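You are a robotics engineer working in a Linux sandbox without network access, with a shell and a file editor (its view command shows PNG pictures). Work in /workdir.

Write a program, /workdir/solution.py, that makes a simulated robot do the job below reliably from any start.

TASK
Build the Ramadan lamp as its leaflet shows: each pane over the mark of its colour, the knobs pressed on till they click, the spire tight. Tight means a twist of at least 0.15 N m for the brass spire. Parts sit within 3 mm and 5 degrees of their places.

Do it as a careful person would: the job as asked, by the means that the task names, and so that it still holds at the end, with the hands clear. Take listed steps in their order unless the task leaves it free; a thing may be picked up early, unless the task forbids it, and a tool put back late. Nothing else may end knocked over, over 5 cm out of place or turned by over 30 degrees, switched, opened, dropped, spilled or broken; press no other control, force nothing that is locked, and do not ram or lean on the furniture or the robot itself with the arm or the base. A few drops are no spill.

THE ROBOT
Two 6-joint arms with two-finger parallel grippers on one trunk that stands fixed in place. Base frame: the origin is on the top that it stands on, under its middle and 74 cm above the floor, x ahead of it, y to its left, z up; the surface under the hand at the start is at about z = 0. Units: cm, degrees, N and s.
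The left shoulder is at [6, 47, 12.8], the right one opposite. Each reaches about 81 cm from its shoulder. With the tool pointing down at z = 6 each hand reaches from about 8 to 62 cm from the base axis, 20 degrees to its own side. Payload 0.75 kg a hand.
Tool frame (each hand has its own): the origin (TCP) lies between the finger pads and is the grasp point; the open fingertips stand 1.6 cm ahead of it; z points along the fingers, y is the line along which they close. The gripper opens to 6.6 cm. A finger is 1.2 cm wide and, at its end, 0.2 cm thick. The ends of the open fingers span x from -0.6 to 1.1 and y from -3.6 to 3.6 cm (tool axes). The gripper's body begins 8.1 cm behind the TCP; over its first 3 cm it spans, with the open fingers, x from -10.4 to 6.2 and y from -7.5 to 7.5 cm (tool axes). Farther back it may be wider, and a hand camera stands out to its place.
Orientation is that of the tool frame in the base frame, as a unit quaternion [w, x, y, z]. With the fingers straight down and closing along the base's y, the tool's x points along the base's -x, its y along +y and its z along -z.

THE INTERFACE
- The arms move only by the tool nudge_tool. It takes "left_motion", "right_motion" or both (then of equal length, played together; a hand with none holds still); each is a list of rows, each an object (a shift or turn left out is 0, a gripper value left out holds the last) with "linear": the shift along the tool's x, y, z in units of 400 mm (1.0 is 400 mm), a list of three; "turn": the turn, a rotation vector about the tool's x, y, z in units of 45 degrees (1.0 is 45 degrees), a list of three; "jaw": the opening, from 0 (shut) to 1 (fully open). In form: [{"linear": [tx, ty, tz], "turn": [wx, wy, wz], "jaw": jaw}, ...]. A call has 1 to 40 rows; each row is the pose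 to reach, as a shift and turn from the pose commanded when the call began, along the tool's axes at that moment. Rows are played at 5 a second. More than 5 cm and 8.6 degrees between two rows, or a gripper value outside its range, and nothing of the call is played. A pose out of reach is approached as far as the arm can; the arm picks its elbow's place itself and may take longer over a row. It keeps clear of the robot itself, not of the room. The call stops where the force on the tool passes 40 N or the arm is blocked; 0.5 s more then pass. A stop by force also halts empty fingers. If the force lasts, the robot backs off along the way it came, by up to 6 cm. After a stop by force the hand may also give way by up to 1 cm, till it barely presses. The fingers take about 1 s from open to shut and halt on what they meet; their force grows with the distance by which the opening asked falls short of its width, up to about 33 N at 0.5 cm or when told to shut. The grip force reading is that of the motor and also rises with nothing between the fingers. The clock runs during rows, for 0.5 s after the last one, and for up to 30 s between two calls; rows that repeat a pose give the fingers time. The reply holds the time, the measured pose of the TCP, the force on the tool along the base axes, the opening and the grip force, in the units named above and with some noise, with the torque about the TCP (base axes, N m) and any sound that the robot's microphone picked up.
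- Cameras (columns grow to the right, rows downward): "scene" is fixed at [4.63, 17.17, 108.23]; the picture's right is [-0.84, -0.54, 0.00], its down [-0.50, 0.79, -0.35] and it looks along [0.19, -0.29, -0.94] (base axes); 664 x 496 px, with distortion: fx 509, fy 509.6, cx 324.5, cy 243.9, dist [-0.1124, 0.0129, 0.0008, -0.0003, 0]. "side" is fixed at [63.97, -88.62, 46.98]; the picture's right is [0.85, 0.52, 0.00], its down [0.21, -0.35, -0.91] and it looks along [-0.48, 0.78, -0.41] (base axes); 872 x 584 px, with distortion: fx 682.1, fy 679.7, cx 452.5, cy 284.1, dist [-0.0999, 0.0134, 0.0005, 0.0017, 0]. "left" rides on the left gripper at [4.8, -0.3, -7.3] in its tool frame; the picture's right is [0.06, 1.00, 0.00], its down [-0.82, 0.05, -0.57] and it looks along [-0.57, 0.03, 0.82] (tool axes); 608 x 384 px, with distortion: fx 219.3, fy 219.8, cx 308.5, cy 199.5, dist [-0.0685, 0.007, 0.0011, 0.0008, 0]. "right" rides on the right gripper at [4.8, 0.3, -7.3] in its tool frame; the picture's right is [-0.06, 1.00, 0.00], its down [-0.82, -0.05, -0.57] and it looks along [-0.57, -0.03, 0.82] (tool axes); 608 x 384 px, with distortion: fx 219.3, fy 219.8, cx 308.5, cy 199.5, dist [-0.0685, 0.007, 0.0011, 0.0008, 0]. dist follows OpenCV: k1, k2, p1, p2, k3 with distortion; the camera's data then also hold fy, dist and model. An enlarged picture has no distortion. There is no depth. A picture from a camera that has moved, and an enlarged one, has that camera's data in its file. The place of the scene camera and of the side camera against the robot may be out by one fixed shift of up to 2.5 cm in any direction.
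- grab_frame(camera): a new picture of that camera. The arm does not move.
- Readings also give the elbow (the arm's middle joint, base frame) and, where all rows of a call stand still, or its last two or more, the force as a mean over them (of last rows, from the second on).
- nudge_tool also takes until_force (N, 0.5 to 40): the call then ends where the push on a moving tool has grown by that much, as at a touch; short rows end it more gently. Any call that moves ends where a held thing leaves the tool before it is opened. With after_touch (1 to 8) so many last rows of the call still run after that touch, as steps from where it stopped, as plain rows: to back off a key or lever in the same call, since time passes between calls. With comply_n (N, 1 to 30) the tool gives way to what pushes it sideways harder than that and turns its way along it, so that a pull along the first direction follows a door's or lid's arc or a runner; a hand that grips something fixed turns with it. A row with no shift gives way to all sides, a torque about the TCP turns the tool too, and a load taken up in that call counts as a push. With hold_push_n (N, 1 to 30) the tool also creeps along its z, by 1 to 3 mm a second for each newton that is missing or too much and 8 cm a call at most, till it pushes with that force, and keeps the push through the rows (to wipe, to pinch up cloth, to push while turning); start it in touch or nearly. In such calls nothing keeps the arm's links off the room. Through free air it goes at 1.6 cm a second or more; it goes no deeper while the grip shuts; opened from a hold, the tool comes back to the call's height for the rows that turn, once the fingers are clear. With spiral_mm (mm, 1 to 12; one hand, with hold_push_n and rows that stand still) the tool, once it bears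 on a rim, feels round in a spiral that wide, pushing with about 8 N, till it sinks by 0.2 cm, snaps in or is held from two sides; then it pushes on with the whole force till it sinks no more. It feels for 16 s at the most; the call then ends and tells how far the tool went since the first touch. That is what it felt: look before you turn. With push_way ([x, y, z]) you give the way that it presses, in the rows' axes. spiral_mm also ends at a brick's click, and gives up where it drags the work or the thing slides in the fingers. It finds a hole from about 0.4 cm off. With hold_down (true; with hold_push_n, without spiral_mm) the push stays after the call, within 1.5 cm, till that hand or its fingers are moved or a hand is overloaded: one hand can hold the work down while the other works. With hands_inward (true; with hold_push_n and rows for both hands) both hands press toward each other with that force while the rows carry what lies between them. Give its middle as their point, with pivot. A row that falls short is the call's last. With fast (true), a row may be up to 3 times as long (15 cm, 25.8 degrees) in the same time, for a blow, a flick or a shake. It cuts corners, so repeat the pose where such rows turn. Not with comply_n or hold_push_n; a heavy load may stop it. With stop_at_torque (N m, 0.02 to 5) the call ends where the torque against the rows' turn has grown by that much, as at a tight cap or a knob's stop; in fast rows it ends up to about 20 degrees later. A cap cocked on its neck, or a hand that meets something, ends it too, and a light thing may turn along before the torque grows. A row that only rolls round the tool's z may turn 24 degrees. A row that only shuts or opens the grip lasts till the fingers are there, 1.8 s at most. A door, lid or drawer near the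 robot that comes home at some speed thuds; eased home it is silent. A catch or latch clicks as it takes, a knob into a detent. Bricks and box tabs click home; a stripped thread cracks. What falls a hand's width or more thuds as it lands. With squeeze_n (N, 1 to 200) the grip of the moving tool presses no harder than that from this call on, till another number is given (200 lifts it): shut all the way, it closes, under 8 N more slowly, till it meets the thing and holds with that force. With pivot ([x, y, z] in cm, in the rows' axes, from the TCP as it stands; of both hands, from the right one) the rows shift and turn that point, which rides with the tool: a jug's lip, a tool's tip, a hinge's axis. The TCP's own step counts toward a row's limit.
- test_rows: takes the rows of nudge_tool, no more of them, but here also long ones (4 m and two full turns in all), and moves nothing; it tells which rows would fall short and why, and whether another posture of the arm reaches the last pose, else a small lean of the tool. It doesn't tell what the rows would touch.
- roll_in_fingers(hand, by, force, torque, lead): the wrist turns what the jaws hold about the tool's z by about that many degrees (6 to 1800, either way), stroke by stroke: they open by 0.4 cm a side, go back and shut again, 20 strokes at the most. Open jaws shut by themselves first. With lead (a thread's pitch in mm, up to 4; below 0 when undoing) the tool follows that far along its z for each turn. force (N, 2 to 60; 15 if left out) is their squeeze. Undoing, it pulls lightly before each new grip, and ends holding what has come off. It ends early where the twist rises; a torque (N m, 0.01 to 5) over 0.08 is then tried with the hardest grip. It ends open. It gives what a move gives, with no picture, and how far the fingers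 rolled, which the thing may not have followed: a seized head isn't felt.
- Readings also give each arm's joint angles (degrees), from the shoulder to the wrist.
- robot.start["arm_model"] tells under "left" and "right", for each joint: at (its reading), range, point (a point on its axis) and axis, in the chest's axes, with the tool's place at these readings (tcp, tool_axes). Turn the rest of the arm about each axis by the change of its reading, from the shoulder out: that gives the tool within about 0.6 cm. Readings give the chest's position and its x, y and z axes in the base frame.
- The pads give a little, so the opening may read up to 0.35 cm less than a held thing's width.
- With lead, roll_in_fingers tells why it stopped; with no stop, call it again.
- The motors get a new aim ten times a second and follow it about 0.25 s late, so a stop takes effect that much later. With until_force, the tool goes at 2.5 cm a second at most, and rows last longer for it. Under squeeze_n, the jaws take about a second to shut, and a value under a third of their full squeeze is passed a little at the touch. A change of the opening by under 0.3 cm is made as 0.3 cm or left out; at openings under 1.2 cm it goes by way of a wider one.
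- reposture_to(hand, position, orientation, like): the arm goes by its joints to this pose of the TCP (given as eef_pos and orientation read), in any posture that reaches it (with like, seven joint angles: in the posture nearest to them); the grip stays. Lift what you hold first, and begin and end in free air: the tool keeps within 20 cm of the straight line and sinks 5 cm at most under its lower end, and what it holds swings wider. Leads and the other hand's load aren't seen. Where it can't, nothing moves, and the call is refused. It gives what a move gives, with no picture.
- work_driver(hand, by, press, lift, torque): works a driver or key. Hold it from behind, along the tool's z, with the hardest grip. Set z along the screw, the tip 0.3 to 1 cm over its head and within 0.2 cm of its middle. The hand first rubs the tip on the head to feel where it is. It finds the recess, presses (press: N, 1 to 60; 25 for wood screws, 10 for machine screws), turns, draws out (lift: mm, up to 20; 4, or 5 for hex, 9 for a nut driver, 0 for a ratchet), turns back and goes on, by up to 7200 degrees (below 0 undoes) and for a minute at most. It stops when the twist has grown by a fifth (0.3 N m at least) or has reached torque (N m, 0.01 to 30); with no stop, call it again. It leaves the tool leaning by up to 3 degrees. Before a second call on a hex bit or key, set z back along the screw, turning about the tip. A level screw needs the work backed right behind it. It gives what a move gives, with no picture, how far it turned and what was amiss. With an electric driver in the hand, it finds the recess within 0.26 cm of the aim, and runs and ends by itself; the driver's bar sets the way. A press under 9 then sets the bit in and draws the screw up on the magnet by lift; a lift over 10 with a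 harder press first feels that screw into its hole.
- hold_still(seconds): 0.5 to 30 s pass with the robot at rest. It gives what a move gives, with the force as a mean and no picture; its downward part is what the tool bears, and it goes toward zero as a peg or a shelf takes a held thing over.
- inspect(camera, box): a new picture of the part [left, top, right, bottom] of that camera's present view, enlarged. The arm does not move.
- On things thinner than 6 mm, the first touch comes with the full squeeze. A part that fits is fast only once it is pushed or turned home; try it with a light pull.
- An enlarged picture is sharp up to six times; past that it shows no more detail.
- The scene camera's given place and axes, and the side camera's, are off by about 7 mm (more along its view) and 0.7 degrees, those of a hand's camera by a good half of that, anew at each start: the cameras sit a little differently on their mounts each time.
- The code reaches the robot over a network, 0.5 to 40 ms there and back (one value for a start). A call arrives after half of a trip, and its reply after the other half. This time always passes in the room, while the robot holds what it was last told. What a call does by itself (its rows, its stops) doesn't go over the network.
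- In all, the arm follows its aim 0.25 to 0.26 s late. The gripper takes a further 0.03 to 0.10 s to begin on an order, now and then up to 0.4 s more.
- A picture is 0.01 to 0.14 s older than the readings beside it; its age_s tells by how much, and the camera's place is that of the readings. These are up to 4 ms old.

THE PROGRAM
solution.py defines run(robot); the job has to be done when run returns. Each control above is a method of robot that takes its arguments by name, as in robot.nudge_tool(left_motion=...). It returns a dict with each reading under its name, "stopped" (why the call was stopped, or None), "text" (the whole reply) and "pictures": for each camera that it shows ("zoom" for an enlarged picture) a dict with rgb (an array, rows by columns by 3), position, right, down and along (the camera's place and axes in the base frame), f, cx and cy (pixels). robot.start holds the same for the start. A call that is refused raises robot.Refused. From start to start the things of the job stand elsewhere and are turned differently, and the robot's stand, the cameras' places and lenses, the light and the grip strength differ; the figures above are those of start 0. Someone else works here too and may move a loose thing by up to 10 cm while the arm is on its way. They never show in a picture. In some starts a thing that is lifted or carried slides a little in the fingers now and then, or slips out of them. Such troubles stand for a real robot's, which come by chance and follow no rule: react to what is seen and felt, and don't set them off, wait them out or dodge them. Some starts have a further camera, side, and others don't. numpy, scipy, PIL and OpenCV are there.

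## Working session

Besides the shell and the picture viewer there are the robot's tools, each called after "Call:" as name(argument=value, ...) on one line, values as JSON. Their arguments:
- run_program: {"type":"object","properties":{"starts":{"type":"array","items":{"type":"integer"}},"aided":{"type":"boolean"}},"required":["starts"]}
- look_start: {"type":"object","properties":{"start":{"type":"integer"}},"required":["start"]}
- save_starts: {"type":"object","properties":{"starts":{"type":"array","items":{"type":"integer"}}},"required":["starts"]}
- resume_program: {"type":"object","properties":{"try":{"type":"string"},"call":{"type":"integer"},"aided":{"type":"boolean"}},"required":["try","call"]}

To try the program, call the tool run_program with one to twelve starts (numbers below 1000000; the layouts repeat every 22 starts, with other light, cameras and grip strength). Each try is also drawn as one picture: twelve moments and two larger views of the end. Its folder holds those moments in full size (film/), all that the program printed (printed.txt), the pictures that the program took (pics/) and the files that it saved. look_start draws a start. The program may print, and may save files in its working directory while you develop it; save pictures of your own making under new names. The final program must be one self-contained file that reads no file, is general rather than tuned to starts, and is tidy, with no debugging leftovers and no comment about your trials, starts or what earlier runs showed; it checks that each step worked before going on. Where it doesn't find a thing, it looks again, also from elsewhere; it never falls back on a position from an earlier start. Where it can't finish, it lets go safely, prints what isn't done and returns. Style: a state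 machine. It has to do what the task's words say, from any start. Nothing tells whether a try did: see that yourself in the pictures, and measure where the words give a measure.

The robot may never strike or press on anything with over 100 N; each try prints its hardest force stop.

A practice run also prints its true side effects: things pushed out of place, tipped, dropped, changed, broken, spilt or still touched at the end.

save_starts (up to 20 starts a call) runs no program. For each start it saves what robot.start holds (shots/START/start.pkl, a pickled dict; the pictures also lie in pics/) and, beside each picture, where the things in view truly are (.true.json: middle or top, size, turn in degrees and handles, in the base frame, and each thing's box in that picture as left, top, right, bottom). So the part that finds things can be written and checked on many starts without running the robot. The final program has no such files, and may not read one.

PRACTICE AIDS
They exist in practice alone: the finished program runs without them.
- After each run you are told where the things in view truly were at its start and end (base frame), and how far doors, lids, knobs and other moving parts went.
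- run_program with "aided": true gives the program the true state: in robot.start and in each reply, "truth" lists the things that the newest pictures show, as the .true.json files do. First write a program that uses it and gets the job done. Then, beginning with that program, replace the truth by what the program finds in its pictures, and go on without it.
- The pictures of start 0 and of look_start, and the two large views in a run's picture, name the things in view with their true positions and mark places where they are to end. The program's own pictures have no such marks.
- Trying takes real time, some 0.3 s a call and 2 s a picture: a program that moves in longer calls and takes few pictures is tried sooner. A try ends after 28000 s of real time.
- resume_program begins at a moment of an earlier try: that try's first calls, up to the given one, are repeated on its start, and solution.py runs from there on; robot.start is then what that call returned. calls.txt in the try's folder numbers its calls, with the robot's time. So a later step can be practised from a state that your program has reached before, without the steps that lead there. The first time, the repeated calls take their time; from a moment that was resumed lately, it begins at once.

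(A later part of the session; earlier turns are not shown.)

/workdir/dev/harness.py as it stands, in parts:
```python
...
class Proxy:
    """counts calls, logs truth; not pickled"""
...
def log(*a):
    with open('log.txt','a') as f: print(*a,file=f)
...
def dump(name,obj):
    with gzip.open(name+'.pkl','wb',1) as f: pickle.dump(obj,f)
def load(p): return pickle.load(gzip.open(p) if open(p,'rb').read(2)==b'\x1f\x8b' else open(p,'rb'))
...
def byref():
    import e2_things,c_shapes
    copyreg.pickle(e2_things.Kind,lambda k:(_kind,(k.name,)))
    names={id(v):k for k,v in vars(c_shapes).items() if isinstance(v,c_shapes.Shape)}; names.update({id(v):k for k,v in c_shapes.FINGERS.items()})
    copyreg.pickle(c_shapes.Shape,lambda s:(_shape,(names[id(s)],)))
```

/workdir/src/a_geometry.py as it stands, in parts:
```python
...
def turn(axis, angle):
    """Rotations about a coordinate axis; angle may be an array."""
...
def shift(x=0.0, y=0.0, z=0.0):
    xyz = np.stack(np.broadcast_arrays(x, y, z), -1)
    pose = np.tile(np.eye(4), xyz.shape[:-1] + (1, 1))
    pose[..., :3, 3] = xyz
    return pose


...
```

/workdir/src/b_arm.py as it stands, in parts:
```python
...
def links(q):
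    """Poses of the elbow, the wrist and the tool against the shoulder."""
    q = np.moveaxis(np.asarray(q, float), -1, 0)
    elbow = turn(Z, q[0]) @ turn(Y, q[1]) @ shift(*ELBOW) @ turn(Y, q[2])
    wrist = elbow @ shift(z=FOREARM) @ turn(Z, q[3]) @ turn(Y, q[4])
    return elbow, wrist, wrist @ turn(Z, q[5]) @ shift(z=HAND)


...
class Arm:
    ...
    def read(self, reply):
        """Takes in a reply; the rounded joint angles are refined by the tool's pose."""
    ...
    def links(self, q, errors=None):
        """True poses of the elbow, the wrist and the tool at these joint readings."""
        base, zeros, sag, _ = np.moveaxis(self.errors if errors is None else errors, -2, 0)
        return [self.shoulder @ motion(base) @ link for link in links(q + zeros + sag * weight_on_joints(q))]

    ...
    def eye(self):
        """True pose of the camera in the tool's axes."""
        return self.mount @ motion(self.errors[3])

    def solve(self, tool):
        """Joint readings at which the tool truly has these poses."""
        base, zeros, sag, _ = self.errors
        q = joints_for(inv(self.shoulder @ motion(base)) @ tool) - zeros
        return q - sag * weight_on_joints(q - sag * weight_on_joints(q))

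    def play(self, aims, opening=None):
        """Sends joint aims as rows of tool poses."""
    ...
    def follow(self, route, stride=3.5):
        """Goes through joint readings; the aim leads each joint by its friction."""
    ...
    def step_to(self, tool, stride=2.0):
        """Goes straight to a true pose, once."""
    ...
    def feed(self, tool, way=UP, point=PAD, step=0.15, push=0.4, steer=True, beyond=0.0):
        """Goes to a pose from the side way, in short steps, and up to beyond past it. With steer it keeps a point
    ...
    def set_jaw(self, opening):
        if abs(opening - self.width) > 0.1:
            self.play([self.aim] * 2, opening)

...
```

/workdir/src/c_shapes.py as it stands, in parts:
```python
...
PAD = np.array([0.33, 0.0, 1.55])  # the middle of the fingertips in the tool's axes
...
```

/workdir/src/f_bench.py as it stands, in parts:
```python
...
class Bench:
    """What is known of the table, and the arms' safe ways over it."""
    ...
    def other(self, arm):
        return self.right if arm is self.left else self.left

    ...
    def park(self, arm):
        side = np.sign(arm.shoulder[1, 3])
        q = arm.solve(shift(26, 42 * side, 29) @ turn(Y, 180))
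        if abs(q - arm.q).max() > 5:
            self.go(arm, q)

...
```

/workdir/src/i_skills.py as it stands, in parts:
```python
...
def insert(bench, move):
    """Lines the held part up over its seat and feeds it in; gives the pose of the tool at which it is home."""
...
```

```bash
cd /workdir && cat dev/drive.py dev/harness.py dev/fake.py dev/show.py tmp/ed.py; cat tmp/p1.py; ls runs | tail -30; df -h /workdir | tail -1; free -m
```

```text
"""dev runner: logs, checkpoints (cN.pkl = (machine, state name)), resume"""
from harness import *
import harness,a_geometry,j_machine
from j_machine import *
def go(robot,resume=None,stop=None,prepare=None,pics=True):
    byref(); robot=Proxy(robot); show=noter(robot,pics)
    def listen(*a,machine=None,**k):
        show(*a,**k)
        if machine is not None:
            if a[1] in('choose','deliver','fasten','recover','search','find_lamp'):
                t=machine.trouble; machine.trouble=None; dump('c%d'%robot.n,(machine,a[1],type(t).__name__,str(t),getattr(t,'thing',None))); machine.trouble=t
            if stop and stop(machine,a[1]): raise StopIteration
    a_geometry.LISTENERS.append(listen)
    if resume:
        robot.n=int(re.search(r'c(\d+)\.pkl',resume).group(1)); C=load('/workdir/runs/'+resume)
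        if prepare: m,state=prepare(C)
        else:
            m,state=C[:2]
            m.trouble=Lost(C[4]) if C[2]=='Lost' else Dropped(C[3]) if C[2]=='Dropped' else Setback(C[3])
        revive(m.bench,robot)
    else: m,state=Builder(robot),'take_bearings'
    try: m.run(getattr(m,state),robot.Refused)
    except StopIteration: pass
    log('END cpu %.0f'%time.process_time(),'MB',__import__('resource').getrusage(0).ru_maxrss//1024)
import os; os.environ["OPENBLAS_NUM_THREADS"]="1"
import re,sys,pickle,time,copy,glob; sys.path.insert(0,'/workdir/src')
import numpy as np
np.set_printoptions(precision=2,suppress=True,linewidth=200)
class Proxy:
    """counts calls, logs truth; not pickled"""
    def __init__(s,robot): s._r=robot; s.start=robot.start; s.Refused=robot.Refused; s.n=0; s.truth=[]; s.t=0
    def __getattr__(s,name):
        if name.startswith('__'): raise AttributeError(name)
        f=getattr(s._r,name)
        def call(**k):
            s.n+=1; r=f(**k); s.t=r.get('time_s',s.t)
            if 'truth' in r: s.truth=r['truth']
            t=r.get('text','')
            odd=[l for l in t.split('\n') if not re.match(r'(left_|right_|time_s|chest |(left|right) joints allow)',l)]
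            if name!='inspect' and (odd or r.get('stopped')): log('   [%d]'%s.n,r.get('stopped'),' / '.join(odd)[:400])
            return r
        return call
    def __reduce__(s): return (type(None),())
def log(*a):
    with open('log.txt','a') as f: print(*a,file=f)
import gzip
def dump(name,obj):
    with gzip.open(name+'.pkl','wb',1) as f: pickle.dump(obj,f)
def load(p): return pickle.load(gzip.open(p) if open(p,'rb').read(2)==b'\x1f\x8b' else open(p,'rb'))
def revive(b,robot):
    for a in b.arms: a.robot=robot
def noter(robot,pics=True):
    """replacement for note(): logs words and writes overlay pictures"""
    import cv2
    from show import bgr,dots,mont
    def note(*a,view=None,bodies=(),sightings=None,moves=None):
        log('%d %ds'%(robot.n,robot.t),*a)
        if not pics: return
        if view is not None:
            im=bgr(view)
            for s,p in bodies: dots(im,view,s,p)
            cv2.imwrite('n%04d.jpg'%robot.n,im)
        if sightings:
            ims={}
            for s in sightings:
                p=s.pose
                dots(ims.setdefault(id(s.view),bgr(s.view)),s.view,s.shape,p,(255,0,255) if s.doubts[0]==0 else (255,255,0),s.others,sp=4)
            mont(list(ims.values()),'n%04d.jpg'%robot.n,len(ims),500)
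            if pics>1: dump('s%04d'%robot.n,(sightings,moves))
    return note
import copyreg
def _kind(name):
    import e2_things
    return next(k for k in e2_things.KINDS if k.name==name)
def _shape(name):
    import c_shapes
    return c_shapes.FINGERS[name] if name in (1,-1) else getattr(c_shapes,name)
def byref():
    import e2_things,c_shapes
    copyreg.pickle(e2_things.Kind,lambda k:(_kind,(k.name,)))
    names={id(v):k for k,v in vars(c_shapes).items() if isinstance(v,c_shapes.Shape)}; names.update({id(v):k for k,v in c_shapes.FINGERS.items()})
    copyreg.pickle(c_shapes.Shape,lambda s:(_shape,(names[id(s)],)))
from harness import *
from b_arm import *
class Fake:
    """kinematic stand-in for planning tests"""
    Refused=RuntimeError
    def __init__(s,n):
        s.start=load(f'/workdir/shots/{n}/start.pkl'); s.A={h:Arm(s,h) for h in('left','right')}
        s.T={h:a.as_read(a.q) for h,a in s.A.items()}; s.w={h:6.6 for h in s.A}; s.t=0; s.n=0
    def __reduce__(s): return (type(None),())
    def reply(s):
        r=dict(stopped=None,text='',time_s=s.t)
        for h,a in s.A.items():
            q=joints_for(inv(a.shoulder)@s.T[h])
            r.update({h+'_eef_pos':s.T[h][:3,3],h+'_orientation':np.roll(Rotation.from_matrix(s.T[h][:3,:3]).as_quat(),1),h+'_joint angles':np.insert(q*a.signs,2,0),h+'_gripper_width':s.w[h],h+'_wrist_force':np.zeros(3)})
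        return r
    def nudge_tool(s,**k):
        s.n+=1
        for h in s.A:
            rows=k.get(h+'_motion')
            if rows:
                P=[s.T[h]]+[s.T[h]@motion(np.r_[np.multiply(r['linear'],40),np.multiply(r['turn'],45)]) for r in rows]
                d=six_of(inv(np.array(P[:-1]))@np.array(P[1:])); assert len(rows)<=40 and norm(d[:,:3]).max()<5 and norm(d[:,3:]).max()<8.6,d
                s.T[h]=P[-1]; s.t+=.5+.2*len(rows)
                if 'jaw' in rows[0]: s.w[h]=rows[0]['jaw']*6.6
        return s.reply()
    def inspect(s,camera,box):
        s.n+=1; a=s.A[camera]; C=s.T[camera]@a.mount; z=608/(box[2]-box[0])
        return dict(pictures=dict(zoom=dict(rgb=np.zeros((384,608,3),np.uint8),f=219.3*z,cx=(308.5-box[0])*z,cy=(199.5-box[1])*z,position=C[:3,3],right=C[:3,0],down=C[:3,1],along=C[:3,2])))
from harness import *
sys.path.insert(0,'/workdir/tmp')
from mont import mont
from d_vision import *
def bgr(v,gain=1,up=1):
    im=np.clip(255*(v.rgb[...,::-1]/255.)**(1/gain),0,255).astype(np.uint8)
    return cv2.resize(im,None,fx=up,fy=up,interpolation=cv2.INTER_CUBIC)
def dots(im,v,shape,pose,col=(255,0,255),others=(),block=True,sp=3):
    up=im.shape[1]/v.size[0]; bl=v.blockers
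    if not block: v.blockers=[]
    try: p,_=v.edges(shape,pose,others,sp/up)
    except Exception as e: p=np.zeros((0,3))
    v.blockers=bl
    for u,w in (v.pixels(carry(pose,p))+.5)*up-.5: im[int(round(w)),int(round(u))]=col
    return im
def ortho(v,plane,x0,x1,y0,y1,s=40,gain=1,step=1):
    """picture laid on the x-y plane of `plane`, with a cm grid (y up)"""
    X_,Y_=np.meshgrid(np.arange(x0,x1,1/s),np.arange(y1,y0,-1/s))
    im=sample(bgr(v,gain),v.pixels(carry(plane,np.stack([X_,Y_,0*X_],-1)))).copy()
    for x in np.arange(np.ceil(x0),x1,step): c=int((x-x0)*s); im[::4,c]=(0,0,255) if x==0 else (0,255,0); cv2.putText(im,'%g'%x,(c+1,im.shape[0]-4),0,.35,(0,255,255))
    for y in np.arange(np.floor(y1),y0,-step): c=int((y1-y)*s); im[c,::4]=(0,0,255) if y==0 else (0,255,0); cv2.putText(im,'%g'%y,(1,c-2),0,.35,(0,255,255))
    return im
def facing(v,pose):
    """plane through pose's z axis that faces the camera"""
    return pose@turn(Z,heading(carry(inv(pose),v.pose[:3,3]))+90)@turn(X,90)
def sub(p,a,b,n=1):
    p='/workdir/'+p; s=open(p).read(); assert s.count(a)>=1,(p,a); open(p,'w').write(s.replace(a,b) if n==0 else s.replace(a,b,n))
from s2 import *
from h_plan import *
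def stock(n):
    b,F=load(f'/workdir/tmp/bench{n}.pkl'); K={k.name:k for k in KINDS}
    for t in b.things: t.kind=K[t.kind.name]
    return b
def show(m): return '%s %s%.0f>%.0f%s c%.1f'%(m.thing.kind.name[:3],m.arm.side[0],180-lean(m.thing.pose@m.twin@m.grip.pose),180-lean(m.goal@m.grip.pose),'' if m.seat else ' @(%.0f,%.0f)'%tuple(m.goal[:2,3]),plan.cost)
if __name__=='__main__':
  for n in map(int,sys.argv[1:]):
    b=stock(n); t0=time.time(); L=b.the(frame); out=['== %d'%n,'%s f%.1f'%(L.pose[:2,3].round(),site_faults(b,L.pose[:2,3]))]
    try:
      for _ in range(8):
        r=plan_pull(b)
        if not r: break
        arm,g,poses,hit=r
        if hit:
            m=plan(b,hit[0],avoid=np.any([footprint(FRAME,p,3) for p in poses[::2]],0)); hit[0].pose=m.goal; out.append(show(m))
        else: L.pose=poses[-1]; out.append('PULL %s %d %s f%.1f'%(arm.side,len(poses),L.pose[:2,3].round(),site_faults(b,L.pose[:2,3])))
      for step in seats_of_lamp([red_pane,green_pane]*3):
        for _ in range(20):
            open_=[s for s in step if not s.thing]
            if not open_: break
            c=[t for t in b.things if t.kind is open_[0].kind and t not in [s.thing for s in step]]
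            if not c: out.append('none'); break
            m=plan(b,c[0],[s for s in open_ if s.kind is c[0].kind]); out.append(show(m)); m.thing.pose=m.goal
            if m.seat: m.seat.thing=m.thing
    except Setback as e: out.append('FAIL '+str(e))
    print(' | '.join(out),'%.0fs'%(time.time()-t0),flush=True)
010_start0
010_start1
011_start1
012_start1
013_start0
014_start0
015_start0
016_start1
016_start10
016_start11
016_start2
016_start3
016_start4
016_start5
016_start6
016_start7
016_start8
016_start9
017_start0
018_start0
019_start0
020_start0
021_start0
022_start0
023_start0
024_start0
025_start0
026_start0
027_start0
028_start0
/dev/vda        252G  2.6G   79G   4% /
               total        used        free      shared  buff/cache   available
Mem:            3984         286        3735          13         173        3698
Swap:              0           0           0
```

```bash
cd /workdir && cat runs/025_start0/log.txt | cut -c1-230 | head -120; ls runs/025_start0; cat runs/028_start0/log.txt | cut -c1-200
```

```text
806 0s state choose
806 0s state fetch
809 965s locate knob 0.79 0.74 [ 12.   -35.84   0.65] 90
809 965s move right 30 30 [  5.4  -27.4    0.65]
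812 972s locate knob 0.71 0.87 [ 12.03 -35.8    0.66] 90
824 981s at grip 0.1 [0.06 0.02 0.09] [ 2.   2.2 10.1]
825 983s width 1.18
827 985s state deliver
838 996s put 0.02 [ 2.3 -5.9 24.7]
842 1001s state choose
842 1001s state fetch
845 1005s locate knob 0.82 0.82 [  4.2  -27.17   0.63] 90
845 1005s move right 30 60 seat
849 1014s locate knob 0.85 0.83 [  4.12 -27.17   0.65] 90
863 1025s at grip 0.08 [-0.01  0.05  0.1 ] [ 0.8 -0.3  9.3]
864 1027s width 1.15
866 1029s state deliver
870 1038s sight knob [-0.12 -0.02  0.11 -0.   -4.71 -0.04] base [-0.05 -0.05  0.  ] [ 0. -0.  0.] 0.82/115 0.68/71 0.84/137
877 1045s sight knob [ 0.08 -0.04  0.14  0.08 -0.85 -0.11] base [-0.01  0.    0.01] [-0.03 -0.06  0.06] 0.80/114 0.83/151 0.80/92 0.83/169 0.65/193 0.85/634
884 1052s over [0.02 0.   0.92] [-0.1 -0.1  1.8]
892 1057s in 0.21 0.79 [0.01 0.06 0.51] [-1.5 -5.2  8.7]
896 1060s home -0.12 0.76 [ 0.01  0.11 -0.12] [-2.5 -9.  14.5]
896 1060s state fasten
897 1061s press 0.59 [ -3.4 -10.4  15.1]
898 1062s press 0.59 [ -3.3 -10.6  15.2]
899 1062s press 0.6 [ -4.  -11.6  16.1]
900 1063s press 0.59 [ -4.9 -11.6  17.2]
901 1064s press 0.59 [ -3.9 -10.6  17.6]
902 1064s press 0.59 [ -5.3 -11.8  19.5]
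903 1065s press 0.58 [ -4.8 -11.7  19.8]
904 1066s press 0.6 [ -4.  -12.4  20.4]
905 1067s press 0.59 [ -6.  -13.9  21.6]
906 1067s press 0.57 [ -5.5 -13.1  22.7]
907 1068s press 0.53 [ -5.  -12.7  22.3]
908 1069s press 0.52 [ -4.8 -14.   22.5]
909 1070s press 0.52 [ -4.6 -14.5  24.2]
910 1070s press 0.42 [ -4.8 -12.4  26.3]
911 1071s press 0.42 [ -5.  -14.3  26.2]
912 1072s press 0.42 [ -5.9 -13.8  26.3]
916 1077s state check
920 1077s sight knob [ 0.02  0.08  0.17 -0.6   0.25 -5.73] base [-0.01  0.1   0.  ] [-0.   -0.08  0.02] 0.80/196 0.80/188 0.95/94 0.83/110 0.80/210 0.83/631
920 1077s seated [ 0.01 -0.01  0.16] 0.7 0.8
920 1077s SETBACK the knob is not fast
920 1077s state recover
920 1077s state choose
920 1077s state regrip
926 1090s sight knob [-0.    0.07 -0.   -0.17 -0.11  0.14] base [ 0.07  0.1  -0.02] [0. 0. 0.] 0.83/166 0.83/75 0.70/283
941 1102s at grip 0.02 [ 0.01  0.25 -0.05] [-4.4  5.6 -1.9]
942 1104s width 1.12
942 1104s state fasten
943 1104s press 0.6 [-2.   3.2  0.6]
944 1105s press 0.6 [-2.4  3.9  3. ]
945 1106s press 0.56 [-1.6  2.1 10. ]
946 1107s press 0.53 [-2.   1.4 13.6]
947 1107s press 0.53 [-2.8  2.8 15.6]
948 1108s press 0.52 [-2.1  4.1 16.4]
949 1109s press 0.52 [-3.3  4.9 17.7]
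950 1109s press 0.49 [-2.2  3.5 18.4]
951 1110s press 0.39 [-1.8  4.2 19.1]
952 1111s press 0.36 [-2.4  4.  22.9]
953 1112s press 0.37 [-2.5  4.1 24.4]
954 1112s press 0.37 [-3.5  5.7 28.6]
955 1113s press 0.36 [-4.2  6.1 29.8]
956 1114s press 0.36 [-3.3  7.7 33.4]
960 1119s state check
964 1119s sight knob [ 0.15  0.02  0.   -0.06 -0.25 -0.53] base [0.11 0.08 0.01] [-0.05 -0.15  0.16] 0.77/165 0.00/0 0.85/82 0.69/302 0.92/538 0.89/592
964 1119s seated [ 0.03 -0.02 -0.01] 0.2 0.77
964 1119s SETBACK the knob is not fast
964 1119s state recover
964 1119s state choose
964 1119s state regrip
967 1123s sight knob [ 0.04  0.11 -0.01 -0.2   0.49  0.59] base [ 0.1   0.05 -0.02] [0. 0. 0.] 0.77/172 0.85/74 0.70/295
981 1133s at grip -0.02 [ 0.04 -0.07 -0.  ] [ 0.1 -0.2  2.7]
982 1135s width 1.15
982 1135s state fasten
983 1135s press 0.58 [ 1.4  0.4 11.2]
984 1136s press 0.58 [-0.4  2.4 14.7]
985 1137s press 0.58 [-0.7  2.1 14.6]
986 1138s press 0.57 [-1.5  2.6 15.5]
987 1138s press 0.57 [-3.2  4.4 18.5]
988 1139s press 0.57 [-2.6  4.7 19.4]
989 1140s press 0.49 [-3.7  4.8 19.6]
990 1140s press 0.48 [-2.4  7.8 22.7]
991 1141s press 0.48 [-4.4  8.3 25.6]
992 1142s press 0.47 [-2.8  8.5 27.6]
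993 1143s press 0.47 [-4.6  9.5 29.9]
994 1143s press 0.47 [-5.4 12.9 33.9]
998 1148s state check
1002 1148s sight knob [ 0.08 -0.03  0.02  0.52  0.25  0.22] base [0.08 0.02 0.03] [-0.01 -0.12  0.16] 0.74/172 0.00/0 0.79/78 0.67/292 0.91/535 0.90/592
1002 1148s seated [ 0.   -0.03 -0.01] 0.6 0.74
1002 1148s SETBACK the knob is not fast
1002 1148s state recover
1002 1148s state choose
1002 1148s state regrip
1005 1151s sight knob [ 0.02  0.1   0.01 -0.05  0.4  -0.68] base [ 0.08  0.07 -0.03] [ 0.  0. -0.] 0.77/173 0.87/74 0.66/286
1021 1164s at grip -0.02 [-0.02 -0.01 -0.02] [-2.6  5.4 -1.6]
1022 1165s width 1.15
1022 1165s state fasten
1023 1165s press 0.59 [ 0.7 -1.2  7.3]
1024 1166s press 0.59 [-0.8  1.6 12.5]
1025 1167s press 0.59 [-1.7  2.6 13.3]
1026 1168s press 0.57 [-2.2  3.  13.8]
1027 1168s press 0.58 [-2.   2.3 16. ]
1028 1169s press 0.56 [-1.4  2.9 17.2]
1029 1170s press 0.5 [-3.1  4.8 19.9]
1030 1170s press 0.47 [-2.8  6.  21.4]
1031 1171s press 0.42 [-3.8  5.3 23.5]
1032 1172s press 0.4 [-4.7  7.6 26.2]
1033 1173s press 0.39 [-5.8  8.6 28.8]
1034 1173s press 0.39 [-6.2 10.6 30.6]
1035 1174s press 0.39 [-6.3 11.4 33.9]
1039 1179s state check
1043 1179s sight knob [ 0.07 -0.01  0.04  0.49  0.15 -0.05] base [0.07 0.02 0.04] [ 0.03 -0.15  0.13] 0.76/172 0.00/0 0.74/84 0.70/297 0.91/537 0.90/590
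1043 1179s seated [-0.01 -0.01  0.  ] 0.6 0.76
1043 1179s SETBACK the knob is not fast
1043 1179s state recover
1043 1179s state choose
1043 1179s state regrip
1046 1181s sight knob [ 0.05  0.1   0.   -0.1   0.56 -0.66] base [0.1  0.05 0.07] [0. 0. 0.] 0.75/173 0.87/71 0.69/294
1060 1192s at grip -0.01 [ 0.09 -0.15  0.01] [ 3.6 -6.5  0.7]
c1002.pkl
c1022.pkl
c1043.pkl
c1061.pkl
c1083.pkl
c806.pkl
c827.pkl
c842.pkl
c866.pkl
c896.pkl
c920.pkl
c942.pkl
c964.pkl
c982.pkl
calls.txt
film
film.png
log.txt
n0809.jpg
n0812.jpg
n0845.jpg
n0849.jpg
n0870.jpg
n0877.jpg
n0920.jpg
n0926.jpg
n0964.jpg
n0967.jpg
n1002.jpg
n1005.jpg
n1043.jpg
n1046.jpg
n1083.jpg
pics
printed.txt
s0870.pkl
s0877.pkl
s0920.pkl
s0926.pkl
s0964.pkl
s0967.pkl
s1002.pkl
s1005.pkl
s1043.pkl
s1046.pkl
s1083.pkl
solution.py
start 15.64 [-2.7  5.9  0.7] 1.12 [[29.2, 8.0, 14.9]] []
push 15.63 [-0.6  2.2  3.3] 1.18 [[29.2, 8.0, 14.9]] []
push 15.63 [-1.1  0.1  7.3] 1.18 [[29.2, 8.0, 14.9]] []
push 15.63 [ 0.2  0.7 12. ] 1.18 [[29.2, 8.0, 14.9]] []
push 15.63 [-0.2 -0.1 13.3] 1.18 [[29.2, 8.0, 14.9]] []
push 15.62 [-1.   1.1 16.5] 1.18 [[29.2, 8.0, 14.9]] []
push 15.61 [-1.3  2.  16.9] 1.18 [[29.2, 8.0, 14.9]] []
push 15.61 [-2.5  2.2 18.5] 1.18 [[29.2, 8.0, 14.9]] []
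push 15.57 [-2.4  4.  17.6] 1.18 [[29.2, 8.0, 14.9]] []
push 15.48 [-2.8  4.2 19.4] 1.15 [[29.2, 8.0, 14.9]] []
push 15.41 [-1.5  3.1 20.6] 1.12 [[29.2, 8.0, 14.9]] []
push 15.42 [-2.   2.7 23.8] 1.12 [[29.2, 8.0, 14.9]] []
push 15.41 [-2.1  3.4 28.6] 1.12 [[29.2, 8.0, 14.9]] []
push 15.41 [-2.   3.1 30.1] 1.12 [[29.2, 8.0, 14.9]] []
push 15.41 [-2.3  3.4 32.9] 1.12 [[29.2, 8.0, 14.9]] []
open 16.92 [-0.1  0.1 -2.4] 2.62 [[29.2, 8.0, 14.9]] []
```

```bash
cd /workdir && cat > solution.py <<'E'
import sys; sys.path.insert(0,'/workdir/dev')
from drive import *
def run(robot):
    byref(); robot=Proxy(robot); b=Bench(robot); D=[]; ch=np.random.default_rng(1)
    for a in b.arms:
        b.park(b.other(a)); b.park(a); q0=a.q.copy()
        for k in range(50):
            a.follow([q0+ch.normal(size=6)*2.0])
            r=robot.hold_still(seconds=0.6); a.read(r)
            D.append((a.side,a.aim.copy(),a.q.copy(),a.force.copy(),np.array(r[a.side+'_wrist_torque']),a.shoulder))
    dump('D',D); log(r['text'])
E
```

```text
(no output)
```

Call:
run_program(starts=[0])

```text
start 0: the program ran to its end; ended at 201 s after 202 calls; force stops 0; side effects: none; picture: runs/029_start0/film.png
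truly, at the start (base frame, cm): six-sided frame middle [29.8, 0.2, 7.3], turned -79.0 degrees; battery candle middle [42.9, 3.2, 4.3], turned 54.0 degrees; red pane middle [37.0, 36.1, 5.7], turned -6.0 degrees; green pane middle [35.6, 23.6, 5.7], turned -6.0 degrees; red pane middle [36.6, 32.0, 5.7], turned -6.0 degrees; green pane middle [35.2, 19.4, 5.7], turned -6.0 degrees; red pane middle [36.1, 27.8, 5.7], turned -6.0 degrees; green pane middle [34.7, 15.3, 5.7], turned -6.0 degrees; six-sided collar middle [42.2, -23.7, 1.7], turned -95.0 degrees; brass dome middle [38.5, -50.7, 5.9], turned 92.0 degrees; large blue bead middle [23.2, 35.8, 1.1], turned -105.0 degrees; small white bead middle [18.8, 19.7, 0.8], turned 31.0 degrees; corner knob middle [11.9, -35.8, 0.6], turned 147.0 degrees; corner knob middle [17.6, 4.9, 0.6], turned -168.0 degrees; corner knob middle [10.7, -19.2, 0.6], turned -5.0 degrees; corner knob middle [32.1, -12.6, 0.6], turned -102.0 degrees
truly, at the end (base frame, cm): six-sided frame middle [29.8, 0.2, 7.3], turned -79.0 degrees; battery candle middle [42.9, 3.2, 4.3], turned 54.0 degrees; red pane middle [37.0, 36.1, 5.7], turned -6.0 degrees; green pane middle [35.6, 23.6, 5.7], turned -6.0 degrees; red pane middle [36.6, 32.0, 5.7], turned -6.0 degrees; green pane middle [35.2, 19.4, 5.7], turned -6.0 degrees; red pane middle [36.1, 27.8, 5.7], turned -6.0 degrees; green pane middle [34.7, 15.3, 5.7], turned -6.0 degrees; six-sided collar middle [42.2, -23.7, 1.7], turned -95.0 degrees; brass dome middle [38.5, -50.7, 5.9], turned 92.0 degrees; large blue bead middle [23.2, 35.8, 1.1], turned -105.0 degrees; small white bead middle [18.8, 19.7, 0.8], turned 31.0 degrees; corner knob middle [11.9, -35.8, 0.6], turned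 147.0 degrees; corner knob middle [17.6, 4.9, 0.6], turned -168.0 degrees; corner knob middle [10.7, -19.2, 0.6], turned -5.0 degrees; corner knob middle [32.1, -12.6, 0.6], turned -102.0 degrees
```

```bash
cd /workdir && cat > tmp/k1.py <<'E'
import sys; sys.path.insert(0,'/workdir/dev')
from harness import *
from b_arm import *
D=load('/workdir/runs/029_start0/D.pkl')
for side in('left','right'):
    E=[];T=[]
    for s,aim,q,F,M,sh in D:
        if s!=side: continue
        P=links(q+np.vstack([np.zeros(6),np.eye(6)*.01]))[2]
        dx=(P[1:,:3,3]-P[0,:3,3])/100/np.radians(.01); dw=Rotation.from_matrix(P[1:,:3,:3]@P[0,:3,:3].T).as_rotvec()/np.radians(.01)
        T.append(dx@F+dw@M); E.append(np.radians(aim-q))
    E=np.array(E);T=np.array(T)
    for j in range(6):
        A=np.c_[E[:,j],np.ones(len(E))]; c=np.linalg.lstsq(A,T[:,j],rcond=None)[0]
        print(side,j,c,'res',np.std(T[:,j]-A@c).round(3),'sd',np.std(T[:,j]).round(3),np.degrees(np.std(E[:,j])).round(3))
E
python tmp/k1.py; cat runs/029_start0/log.txt | tail -22
```

```text
left 0 [1.19 0.01] res 0.112 sd 0.112 0.271
left 1 [-8.77  0.18] res 0.311 sd 0.316 0.371
left 2 [-131.15   -1.55] res 0.47 sd 1.114 0.441
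left 3 [-18.77   0.32] res 0.1 sd 0.113 0.16
left 4 [-46.45   0.12] res 0.564 sd 0.6 0.252
left 5 [-0.97 -0.02] res 0.021 sd 0.021 0.292
right 0 [-4.01  0.05] res 0.119 sd 0.12 0.259
right 1 [-21.35   0.23] res 0.301 sd 0.328 0.353
right 2 [-121.81   -0.65] res 0.617 sd 1.174 0.47
right 3 [-14.37  -0.08] res 0.11 sd 0.122 0.209
right 4 [-43.27   0.13] res 0.58 sd 0.604 0.223
right 5 [-0.82  0.01] res 0.022 sd 0.022 0.259
time_s: 201.4
left_eef_pos: [25.29, 43.0, 29.31]
left_orientation: [-0.029, -0.011, 0.999, 0.011]
left_wrist_force: [-0.9, 0.3, 0.0]
left_mean force: [-0.31, -0.19, -0.09]
left_wrist_torque: [0.0, -0.02, 0.0]
left_gripper_width: 6.59
left_gripper_force: 0.1
left_joint angles: [12.2, -26.9, 0.0, 103.4, -0.5, 107.0, 13.3]
left_elbow: [-2.08, 48.71, 42.3]
right_eef_pos: [25.62, -42.25, 30.13]
right_orientation: [0.013, -0.006, 1.0, 0.026]
right_wrist_force: [3.6, 2.2, 3.5]
right_mean force: [3.65, 1.12, 3.46]
right_wrist_torque: [-0.07, -0.09, -0.03]
right_gripper_width: 6.59
right_gripper_force: 0.1
right_joint angles: [10.9, -29.1, 0.0, 103.4, 2.8, 103.8, 10.9]
right_elbow: [-3.2, -48.81, 41.9]
chest position: [0.01, 0.01, 12.81]
chest axes: [[1.0, 0.0, 0.0], [0.0, 1.0, 0.0], [0.0, 0.0, 1.0]]
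```

```bash
cd /workdir && python - <<'E'
import json
for t in json.load(open('shots/0/pics/000_scene.true.json')) if isinstance(json.load(open('shots/0/pics/000_scene.true.json')),list) else json.load(open('shots/0/pics/000_scene.true.json'))['things']:
    print(t['name'],t.get('centre') or t.get('middle'),t.get('size'))
E
```

```text
six-sided frame [29.8, 0.2, 7.3] [17.1, 14.8, 14.6]
battery candle [42.9, 3.2, 4.3] [3.0, 3.0, 8.6]
red pane [37.0, 36.1, 5.7] [5.4, 0.3, 9.0]
green pane [35.6, 23.6, 5.7] [5.4, 0.3, 9.0]
red pane [36.6, 32.0, 5.7] [5.4, 0.3, 9.0]
green pane [35.2, 19.4, 5.7] [5.4, 0.3, 9.0]
red pane [36.1, 27.8, 5.7] [5.4, 0.3, 9.0]
green pane [34.7, 15.3, 5.7] [5.4, 0.3, 9.0]
six-sided collar [42.2, -23.7, 1.7] [15.9, 13.8, 1.0]
brass dome [38.5, -50.7, 5.9] [11.1, 9.6, 11.7]
large blue bead [23.2, 35.8, 1.1] [3.0, 2.9, 2.2]
small white bead [18.8, 19.7, 0.8] [2.2, 2.1, 1.6]
corner knob [11.9, -35.8, 0.6] [1.3, 1.3, 2.4]
corner knob [17.6, 4.9, 0.6] [1.3, 1.3, 2.4]
corner knob [10.7, -19.2, 0.6] [1.3, 1.3, 2.4]
corner knob [32.1, -12.6, 0.6] [1.3, 1.3, 2.4]
```

```bash
cd /workdir && cat > solution.py <<'E'
import sys; sys.path.insert(0,'/workdir/dev')
from drive import *
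def run(robot):
    byref(); robot=Proxy(robot); b=Bench(robot); D=[]; ch=np.random.default_rng(1)
    a=b.right; b.park(b.left); b.park(a); a.set_jaw(0)
    for n,(x,y,yaw,tilt) in enumerate([(24,-28,0,0),(24,-28,0,-30),(24,-28,90,30),(24,-28,-90,30),(24,-28,60,-30),(22,-14,0,0),(22,-14,90,20)]):
        T=shift(x,y,0)@turn(Z,yaw)@turn(Y,180+tilt)@shift(*-PAD)
        try:
            a.follow([a.solve(shift(z=20)@T)]); a.step_to(shift(z=2.5)@T); a.feed(shift(z=-1.5)@T,step=.25,push=.4,steer=False)
            aim0=a.aim.copy()
            def rec():
                r=robot.hold_still(seconds=0.6); a.read(r); D.append((n,a.aim.copy(),a.q.copy(),np.array(r['right_mean force']),np.array(r['right_wrist_torque']),a.tool))
            rec()
            dz=a.solve(shift(z=-.2)@a.tool)-a.solve(a.tool)
            for k in range(12):
                if a.force[2]>26: break
                a.play([a.aim+dz]); rec()
            for d in [(1,0),(-1,0),(-1,0),(1,0),(0,1),(0,-1),(0,-1),(0,1)]:
                a.play([a.aim+a.solve(shift(*np.multiply(d,.5))@a.tool)-a.solve(a.tool)]); rec()
            a.play([aim0])
        except Setback as e: log(n,e)
        a.step_to(shift(z=20)@T)
    dump('D',D)
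E
cat > tmp/k1.py <<'E'
import sys; sys.path.insert(0,'/workdir/dev')
from harness import *
from b_arm import *
D=load('/workdir/runs/030_start0/D.pkl')
E=[];T=[];N=[]
for n,aim,q,F,M,tool in D:
    P=links(q+np.vstack([np.zeros(6),np.eye(6)*.01]))[2]
    dx=(P[1:,:3,3]-P[0,:3,3])/100/np.radians(.01); dw=Rotation.from_matrix(P[1:,:3,:3]@P[0,:3,:3].T).as_rotvec()/np.radians(.01)
    T.append(dx@F+dw@M); E.append(np.radians(aim-q)); N.append(n)
E=np.array(E);T=np.array(T);N=np.array(N)
for n in set(N): E[N==n]-=E[N==n].mean(0); T[N==n]-=T[N==n].mean(0)
for j in range(6):
    c=E[:,j]@T[:,j]/(E[:,j]@E[:,j]); print(j,c.round(1),(T[:,j]@T[:,j]/(E[:,j]@T[:,j])).round(1),'res',np.std(T[:,j]-c*E[:,j]).round(3),'sd',np.std(T[:,j]).round(3),np.degrees(np.std(E[:,j])).round(3))
for n,aim,q,F,M,tool in D:
    if n in(0,): print(n,aim-q,F,M,tool[:3,3])
E
```

```text
(no output)
```

Call:
run_program(starts=[0])

```text
start 0: the program ran to its end; ended at 238 s after 215 calls; force stops 1, the hardest at 49 N; side effects: none; picture: runs/030_start0/film.png
truly, at the start (base frame, cm): six-sided frame middle [29.8, 0.2, 7.3], turned -79.0 degrees; battery candle middle [42.9, 3.2, 4.3], turned 54.0 degrees; red pane middle [37.0, 36.1, 5.7], turned -6.0 degrees; green pane middle [35.6, 23.6, 5.7], turned -6.0 degrees; red pane middle [36.6, 32.0, 5.7], turned -6.0 degrees; green pane middle [35.2, 19.4, 5.7], turned -6.0 degrees; red pane middle [36.1, 27.8, 5.7], turned -6.0 degrees; green pane middle [34.7, 15.3, 5.7], turned -6.0 degrees; six-sided collar middle [42.2, -23.7, 1.7], turned -95.0 degrees; brass dome middle [38.5, -50.7, 5.9], turned 92.0 degrees; large blue bead middle [23.2, 35.8, 1.1], turned -105.0 degrees; small white bead middle [18.8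, 19.7, 0.8], turned 31.0 degrees; corner knob middle [11.9, -35.8, 0.6], turned 147.0 degrees; corner knob middle [17.6, 4.9, 0.6], turned -168.0 degrees; corner knob middle [10.7, -19.2, 0.6], turned -5.0 degrees; corner knob middle [32.1, -12.6, 0.6], turned -102.0 degrees
truly, at the end (base frame, cm): six-sided frame middle [29.7, 0.3, 7.3], turned -80.0 degrees; battery candle middle [42.9, 3.2, 4.3], turned 54.0 degrees; red pane middle [37.0, 36.1, 5.7], turned -6.0 degrees; green pane middle [35.6, 23.6, 5.7], turned -6.0 degrees; red pane middle [36.6, 32.0, 5.7], turned -6.0 degrees; green pane middle [35.2, 19.4, 5.7], turned -6.0 degrees; red pane middle [36.1, 27.8, 5.7], turned -6.0 degrees; green pane middle [34.7, 15.3, 5.7], turned -6.0 degrees; six-sided collar middle [42.2, -23.7, 1.7], turned -95.0 degrees; brass dome middle [38.5, -50.7, 5.9], turned 92.0 degrees; large blue bead middle [23.2, 35.8, 1.1], turned -105.0 degrees; small white bead middle [18.8, 19.7, 0.8], turned 31.0 degrees; corner knob middle [11.9, -35.8, 0.6], turned 147.0 degrees; corner knob middle [17.6, 4.9, 0.6], turned -168.0 degrees; corner knob middle [10.7, -19.2, 0.6], turned -5.0 degrees; corner knob middle [32.1, -12.6, 0.6], turned -102.0 degrees
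```

```bash
cd /workdir && python tmp/k1.py; cat runs/030_start0/log.txt | cut -c1-200
```

```text
0 -55.0 -71.0 res 0.198 sd 0.416 0.382
1 -90.6 -396.1 res 1.014 sd 1.155 0.349
2 -243.6 -261.7 res 0.426 sd 1.623 0.368
3 -63.0 -92.0 res 0.182 sd 0.323 0.243
4 -83.5 -323.8 res 0.721 sd 0.837 0.292
5 -3.2 -22.4 res 0.04 sd 0.043 0.291
0 [ 0.05  1.08  0.81  0.22 -1.07 -0.09] [-3.48 -3.45 24.94] [-0.26  0.37  0.07] [ 24.44 -28.01   2.8 ]
0 [ 0.05  1.39  0.93  0.22 -1.41  0.02] [-5.63 -5.95 34.55] [-0.3   0.48  0.11] [ 24.45 -27.99   2.79]
0 [-0.5   1.97  0.23 -0.18 -1.22 -0.15] [-12.26  -8.67  28.49] [-0.1   0.26  0.05] [ 24.47 -27.97   2.78]
0 [ 0.26  1.41  0.88 -0.15 -1.33  0.55] [-5.83 -6.42 33.41] [-0.22  0.5   0.06] [ 24.45 -27.98   2.78]
0 [ 0.77  1.16  1.18  0.32 -0.87  0.7 ] [ 1.28 -3.83 27.13] [-0.17  0.41  0.06] [ 24.44 -27.99   2.79]
0 [ 0.02  1.74  0.5   0.28 -0.75 -0.06] [-6.29 -6.82 26.33] [-0.13  0.19  0.08] [ 24.44 -27.98   2.79]
0 [ 0.76  2.03  0.14  0.26 -1.1   0.7 ] [ -9.24 -13.44  30.9 ] [-0.09  0.23  0.08] [ 24.46 -27.95   2.78]
0 [-0.    1.44  0.85  0.24 -1.15  0.  ] [-4.68 -5.19 31.77] [-0.3   0.4   0.09] [ 24.48 -27.93   2.79]
0 [-0.57  1.17  1.18 -0.06 -0.66 -0.37] [-1.93  0.56 25.81] [-0.18  0.33  0.06] [ 24.49 -27.94   2.79]
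0 [ 0.19  1.74  0.5  -0.07 -0.56  0.4 ] [-6.53 -7.64 25.62] [0.04 0.19 0.05] [ 24.5  -27.94   2.79]
   [139] stopped in row 1 (right hand): the force on the tool passed its limit at 49 N (the readings are from after the stop); the commanded pose is now the measured one stops so far: 1, the hardest a
4 the right arm was stopped: stopped in row 1 (right hand): the force on the tool passed its limit at 49 N (the readings are from after the stop); the commanded pose is now the measured one
   [140] None stops so far: 1, the hardest at 49 N
   [141] None stops so far: 1, the hardest at 49 N
   [142] None stops so far: 1, the hardest at 49 N
   [143] None stops so far: 1, the hardest at 49 N
   [144] None stops so far: 1, the hardest at 49 N
   [145] None stops so far: 1, the hardest at 49 N
   [146] None stops so far: 1, the hardest at 49 N
   [147] None stops so far: 1, the hardest at 49 N
   [148] None stops so far: 1, the hardest at 49 N
   [149] None stops so far: 1, the hardest at 49 N
   [150] None stops so far: 1, the hardest at 49 N
   [151] None stops so far: 1, the hardest at 49 N
   [152] None stops so far: 1, the hardest at 49 N
   [153] None stops so far: 1, the hardest at 49 N
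   [154] None stops so far: 1, the hardest at 49 N
   [155] None stops so far: 1, the hardest at 49 N
   [156] None stops so far: 1, the hardest at 49 N
   [157] None stops so far: 1, the hardest at 49 N
   [158] None stops so far: 1, the hardest at 49 N
   [159] None stops so far: 1, the hardest at 49 N
   [160] None stops so far: 1, the hardest at 49 N
   [161] None stops so far: 1, the hardest at 49 N
   [162] None stops so far: 1, the hardest at 49 N
   [163] None stops so far: 1, the hardest at 49 N
   [164] None stops so far: 1, the hardest at 49 N
   [165] None stops so far: 1, the hardest at 49 N
   [166] None stops so far: 1, the hardest at 49 N
   [167] None stops so far: 1, the hardest at 49 N
   [168] None stops so far: 1, the hardest at 49 N
   [169] None stops so far: 1, the hardest at 49 N
   [170] None stops so far: 1, the hardest at 49 N
   [171] None stops so far: 1, the hardest at 49 N
   [172] None stops so far: 1, the hardest at 49 N
   [173] None stops so far: 1, the hardest at 49 N
   [174] None stops so far: 1, the hardest at 49 N
   [175] None stops so far: 1, the hardest at 49 N
   [176] None stops so far: 1, the hardest at 49 N
   [177] None stops so far: 1, the hardest at 49 N
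   [178] None stops so far: 1, the hardest at 49 N
   [179] None stops so far: 1, the hardest at 49 N
   [180] None stops so far: 1, the hardest at 49 N
   [181] None stops so far: 1, the hardest at 49 N
   [182] None stops so far: 1, the hardest at 49 N
   [183] None stops so far: 1, the hardest at 49 N
   [184] None stops so far: 1, the hardest at 49 N
   [185] None stops so far: 1, the hardest at 49 N
   [186] None stops so far: 1, the hardest at 49 N
   [187] None stops so far: 1, the hardest at 49 N
   [188] None stops so far: 1, the hardest at 49 N
   [189] None stops so far: 1, the hardest at 49 N
   [190] None stops so far: 1, the hardest at 49 N
   [191] None stops so far: 1, the hardest at 49 N
   [192] None stops so far: 1, the hardest at 49 N
   [193] None stops so far: 1, the hardest at 49 N
   [194] None stops so far: 1, the hardest at 49 N
   [195] None stops so far: 1, the hardest at 49 N
   [196] None stops so far: 1, the hardest at 49 N
   [197] None stops so far: 1, the hardest at 49 N
   [198] None stops so far: 1, the hardest at 49 N
   [199] None stops so far: 1, the hardest at 49 N
   [200] None stops so far: 1, the hardest at 49 N
   [201] None stops so far: 1, the hardest at 49 N
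   [202] None stops so far: 1, the hardest at 49 N
   [203] None stops so far: 1, the hardest at 49 N
   [204] None stops so far: 1, the hardest at 49 N
   [205] None stops so far: 1, the hardest at 49 N
   [206] None stops so far: 1, the hardest at 49 N
   [207] None stops so far: 1, the hardest at 49 N
   [208] None stops so far: 1, the hardest at 49 N
   [209] None stops so far: 1, the hardest at 49 N
   [210] None stops so far: 1, the hardest at 49 N
   [211] None stops so far: 1, the hardest at 49 N
   [212] None stops so far: 1, the hardest at 49 N
   [213] None stops so far: 1, the hardest at 49 N
   [214] None stops so far: 1, the hardest at 49 N
   [215] None stops so far: 1, the hardest at 49 N
```

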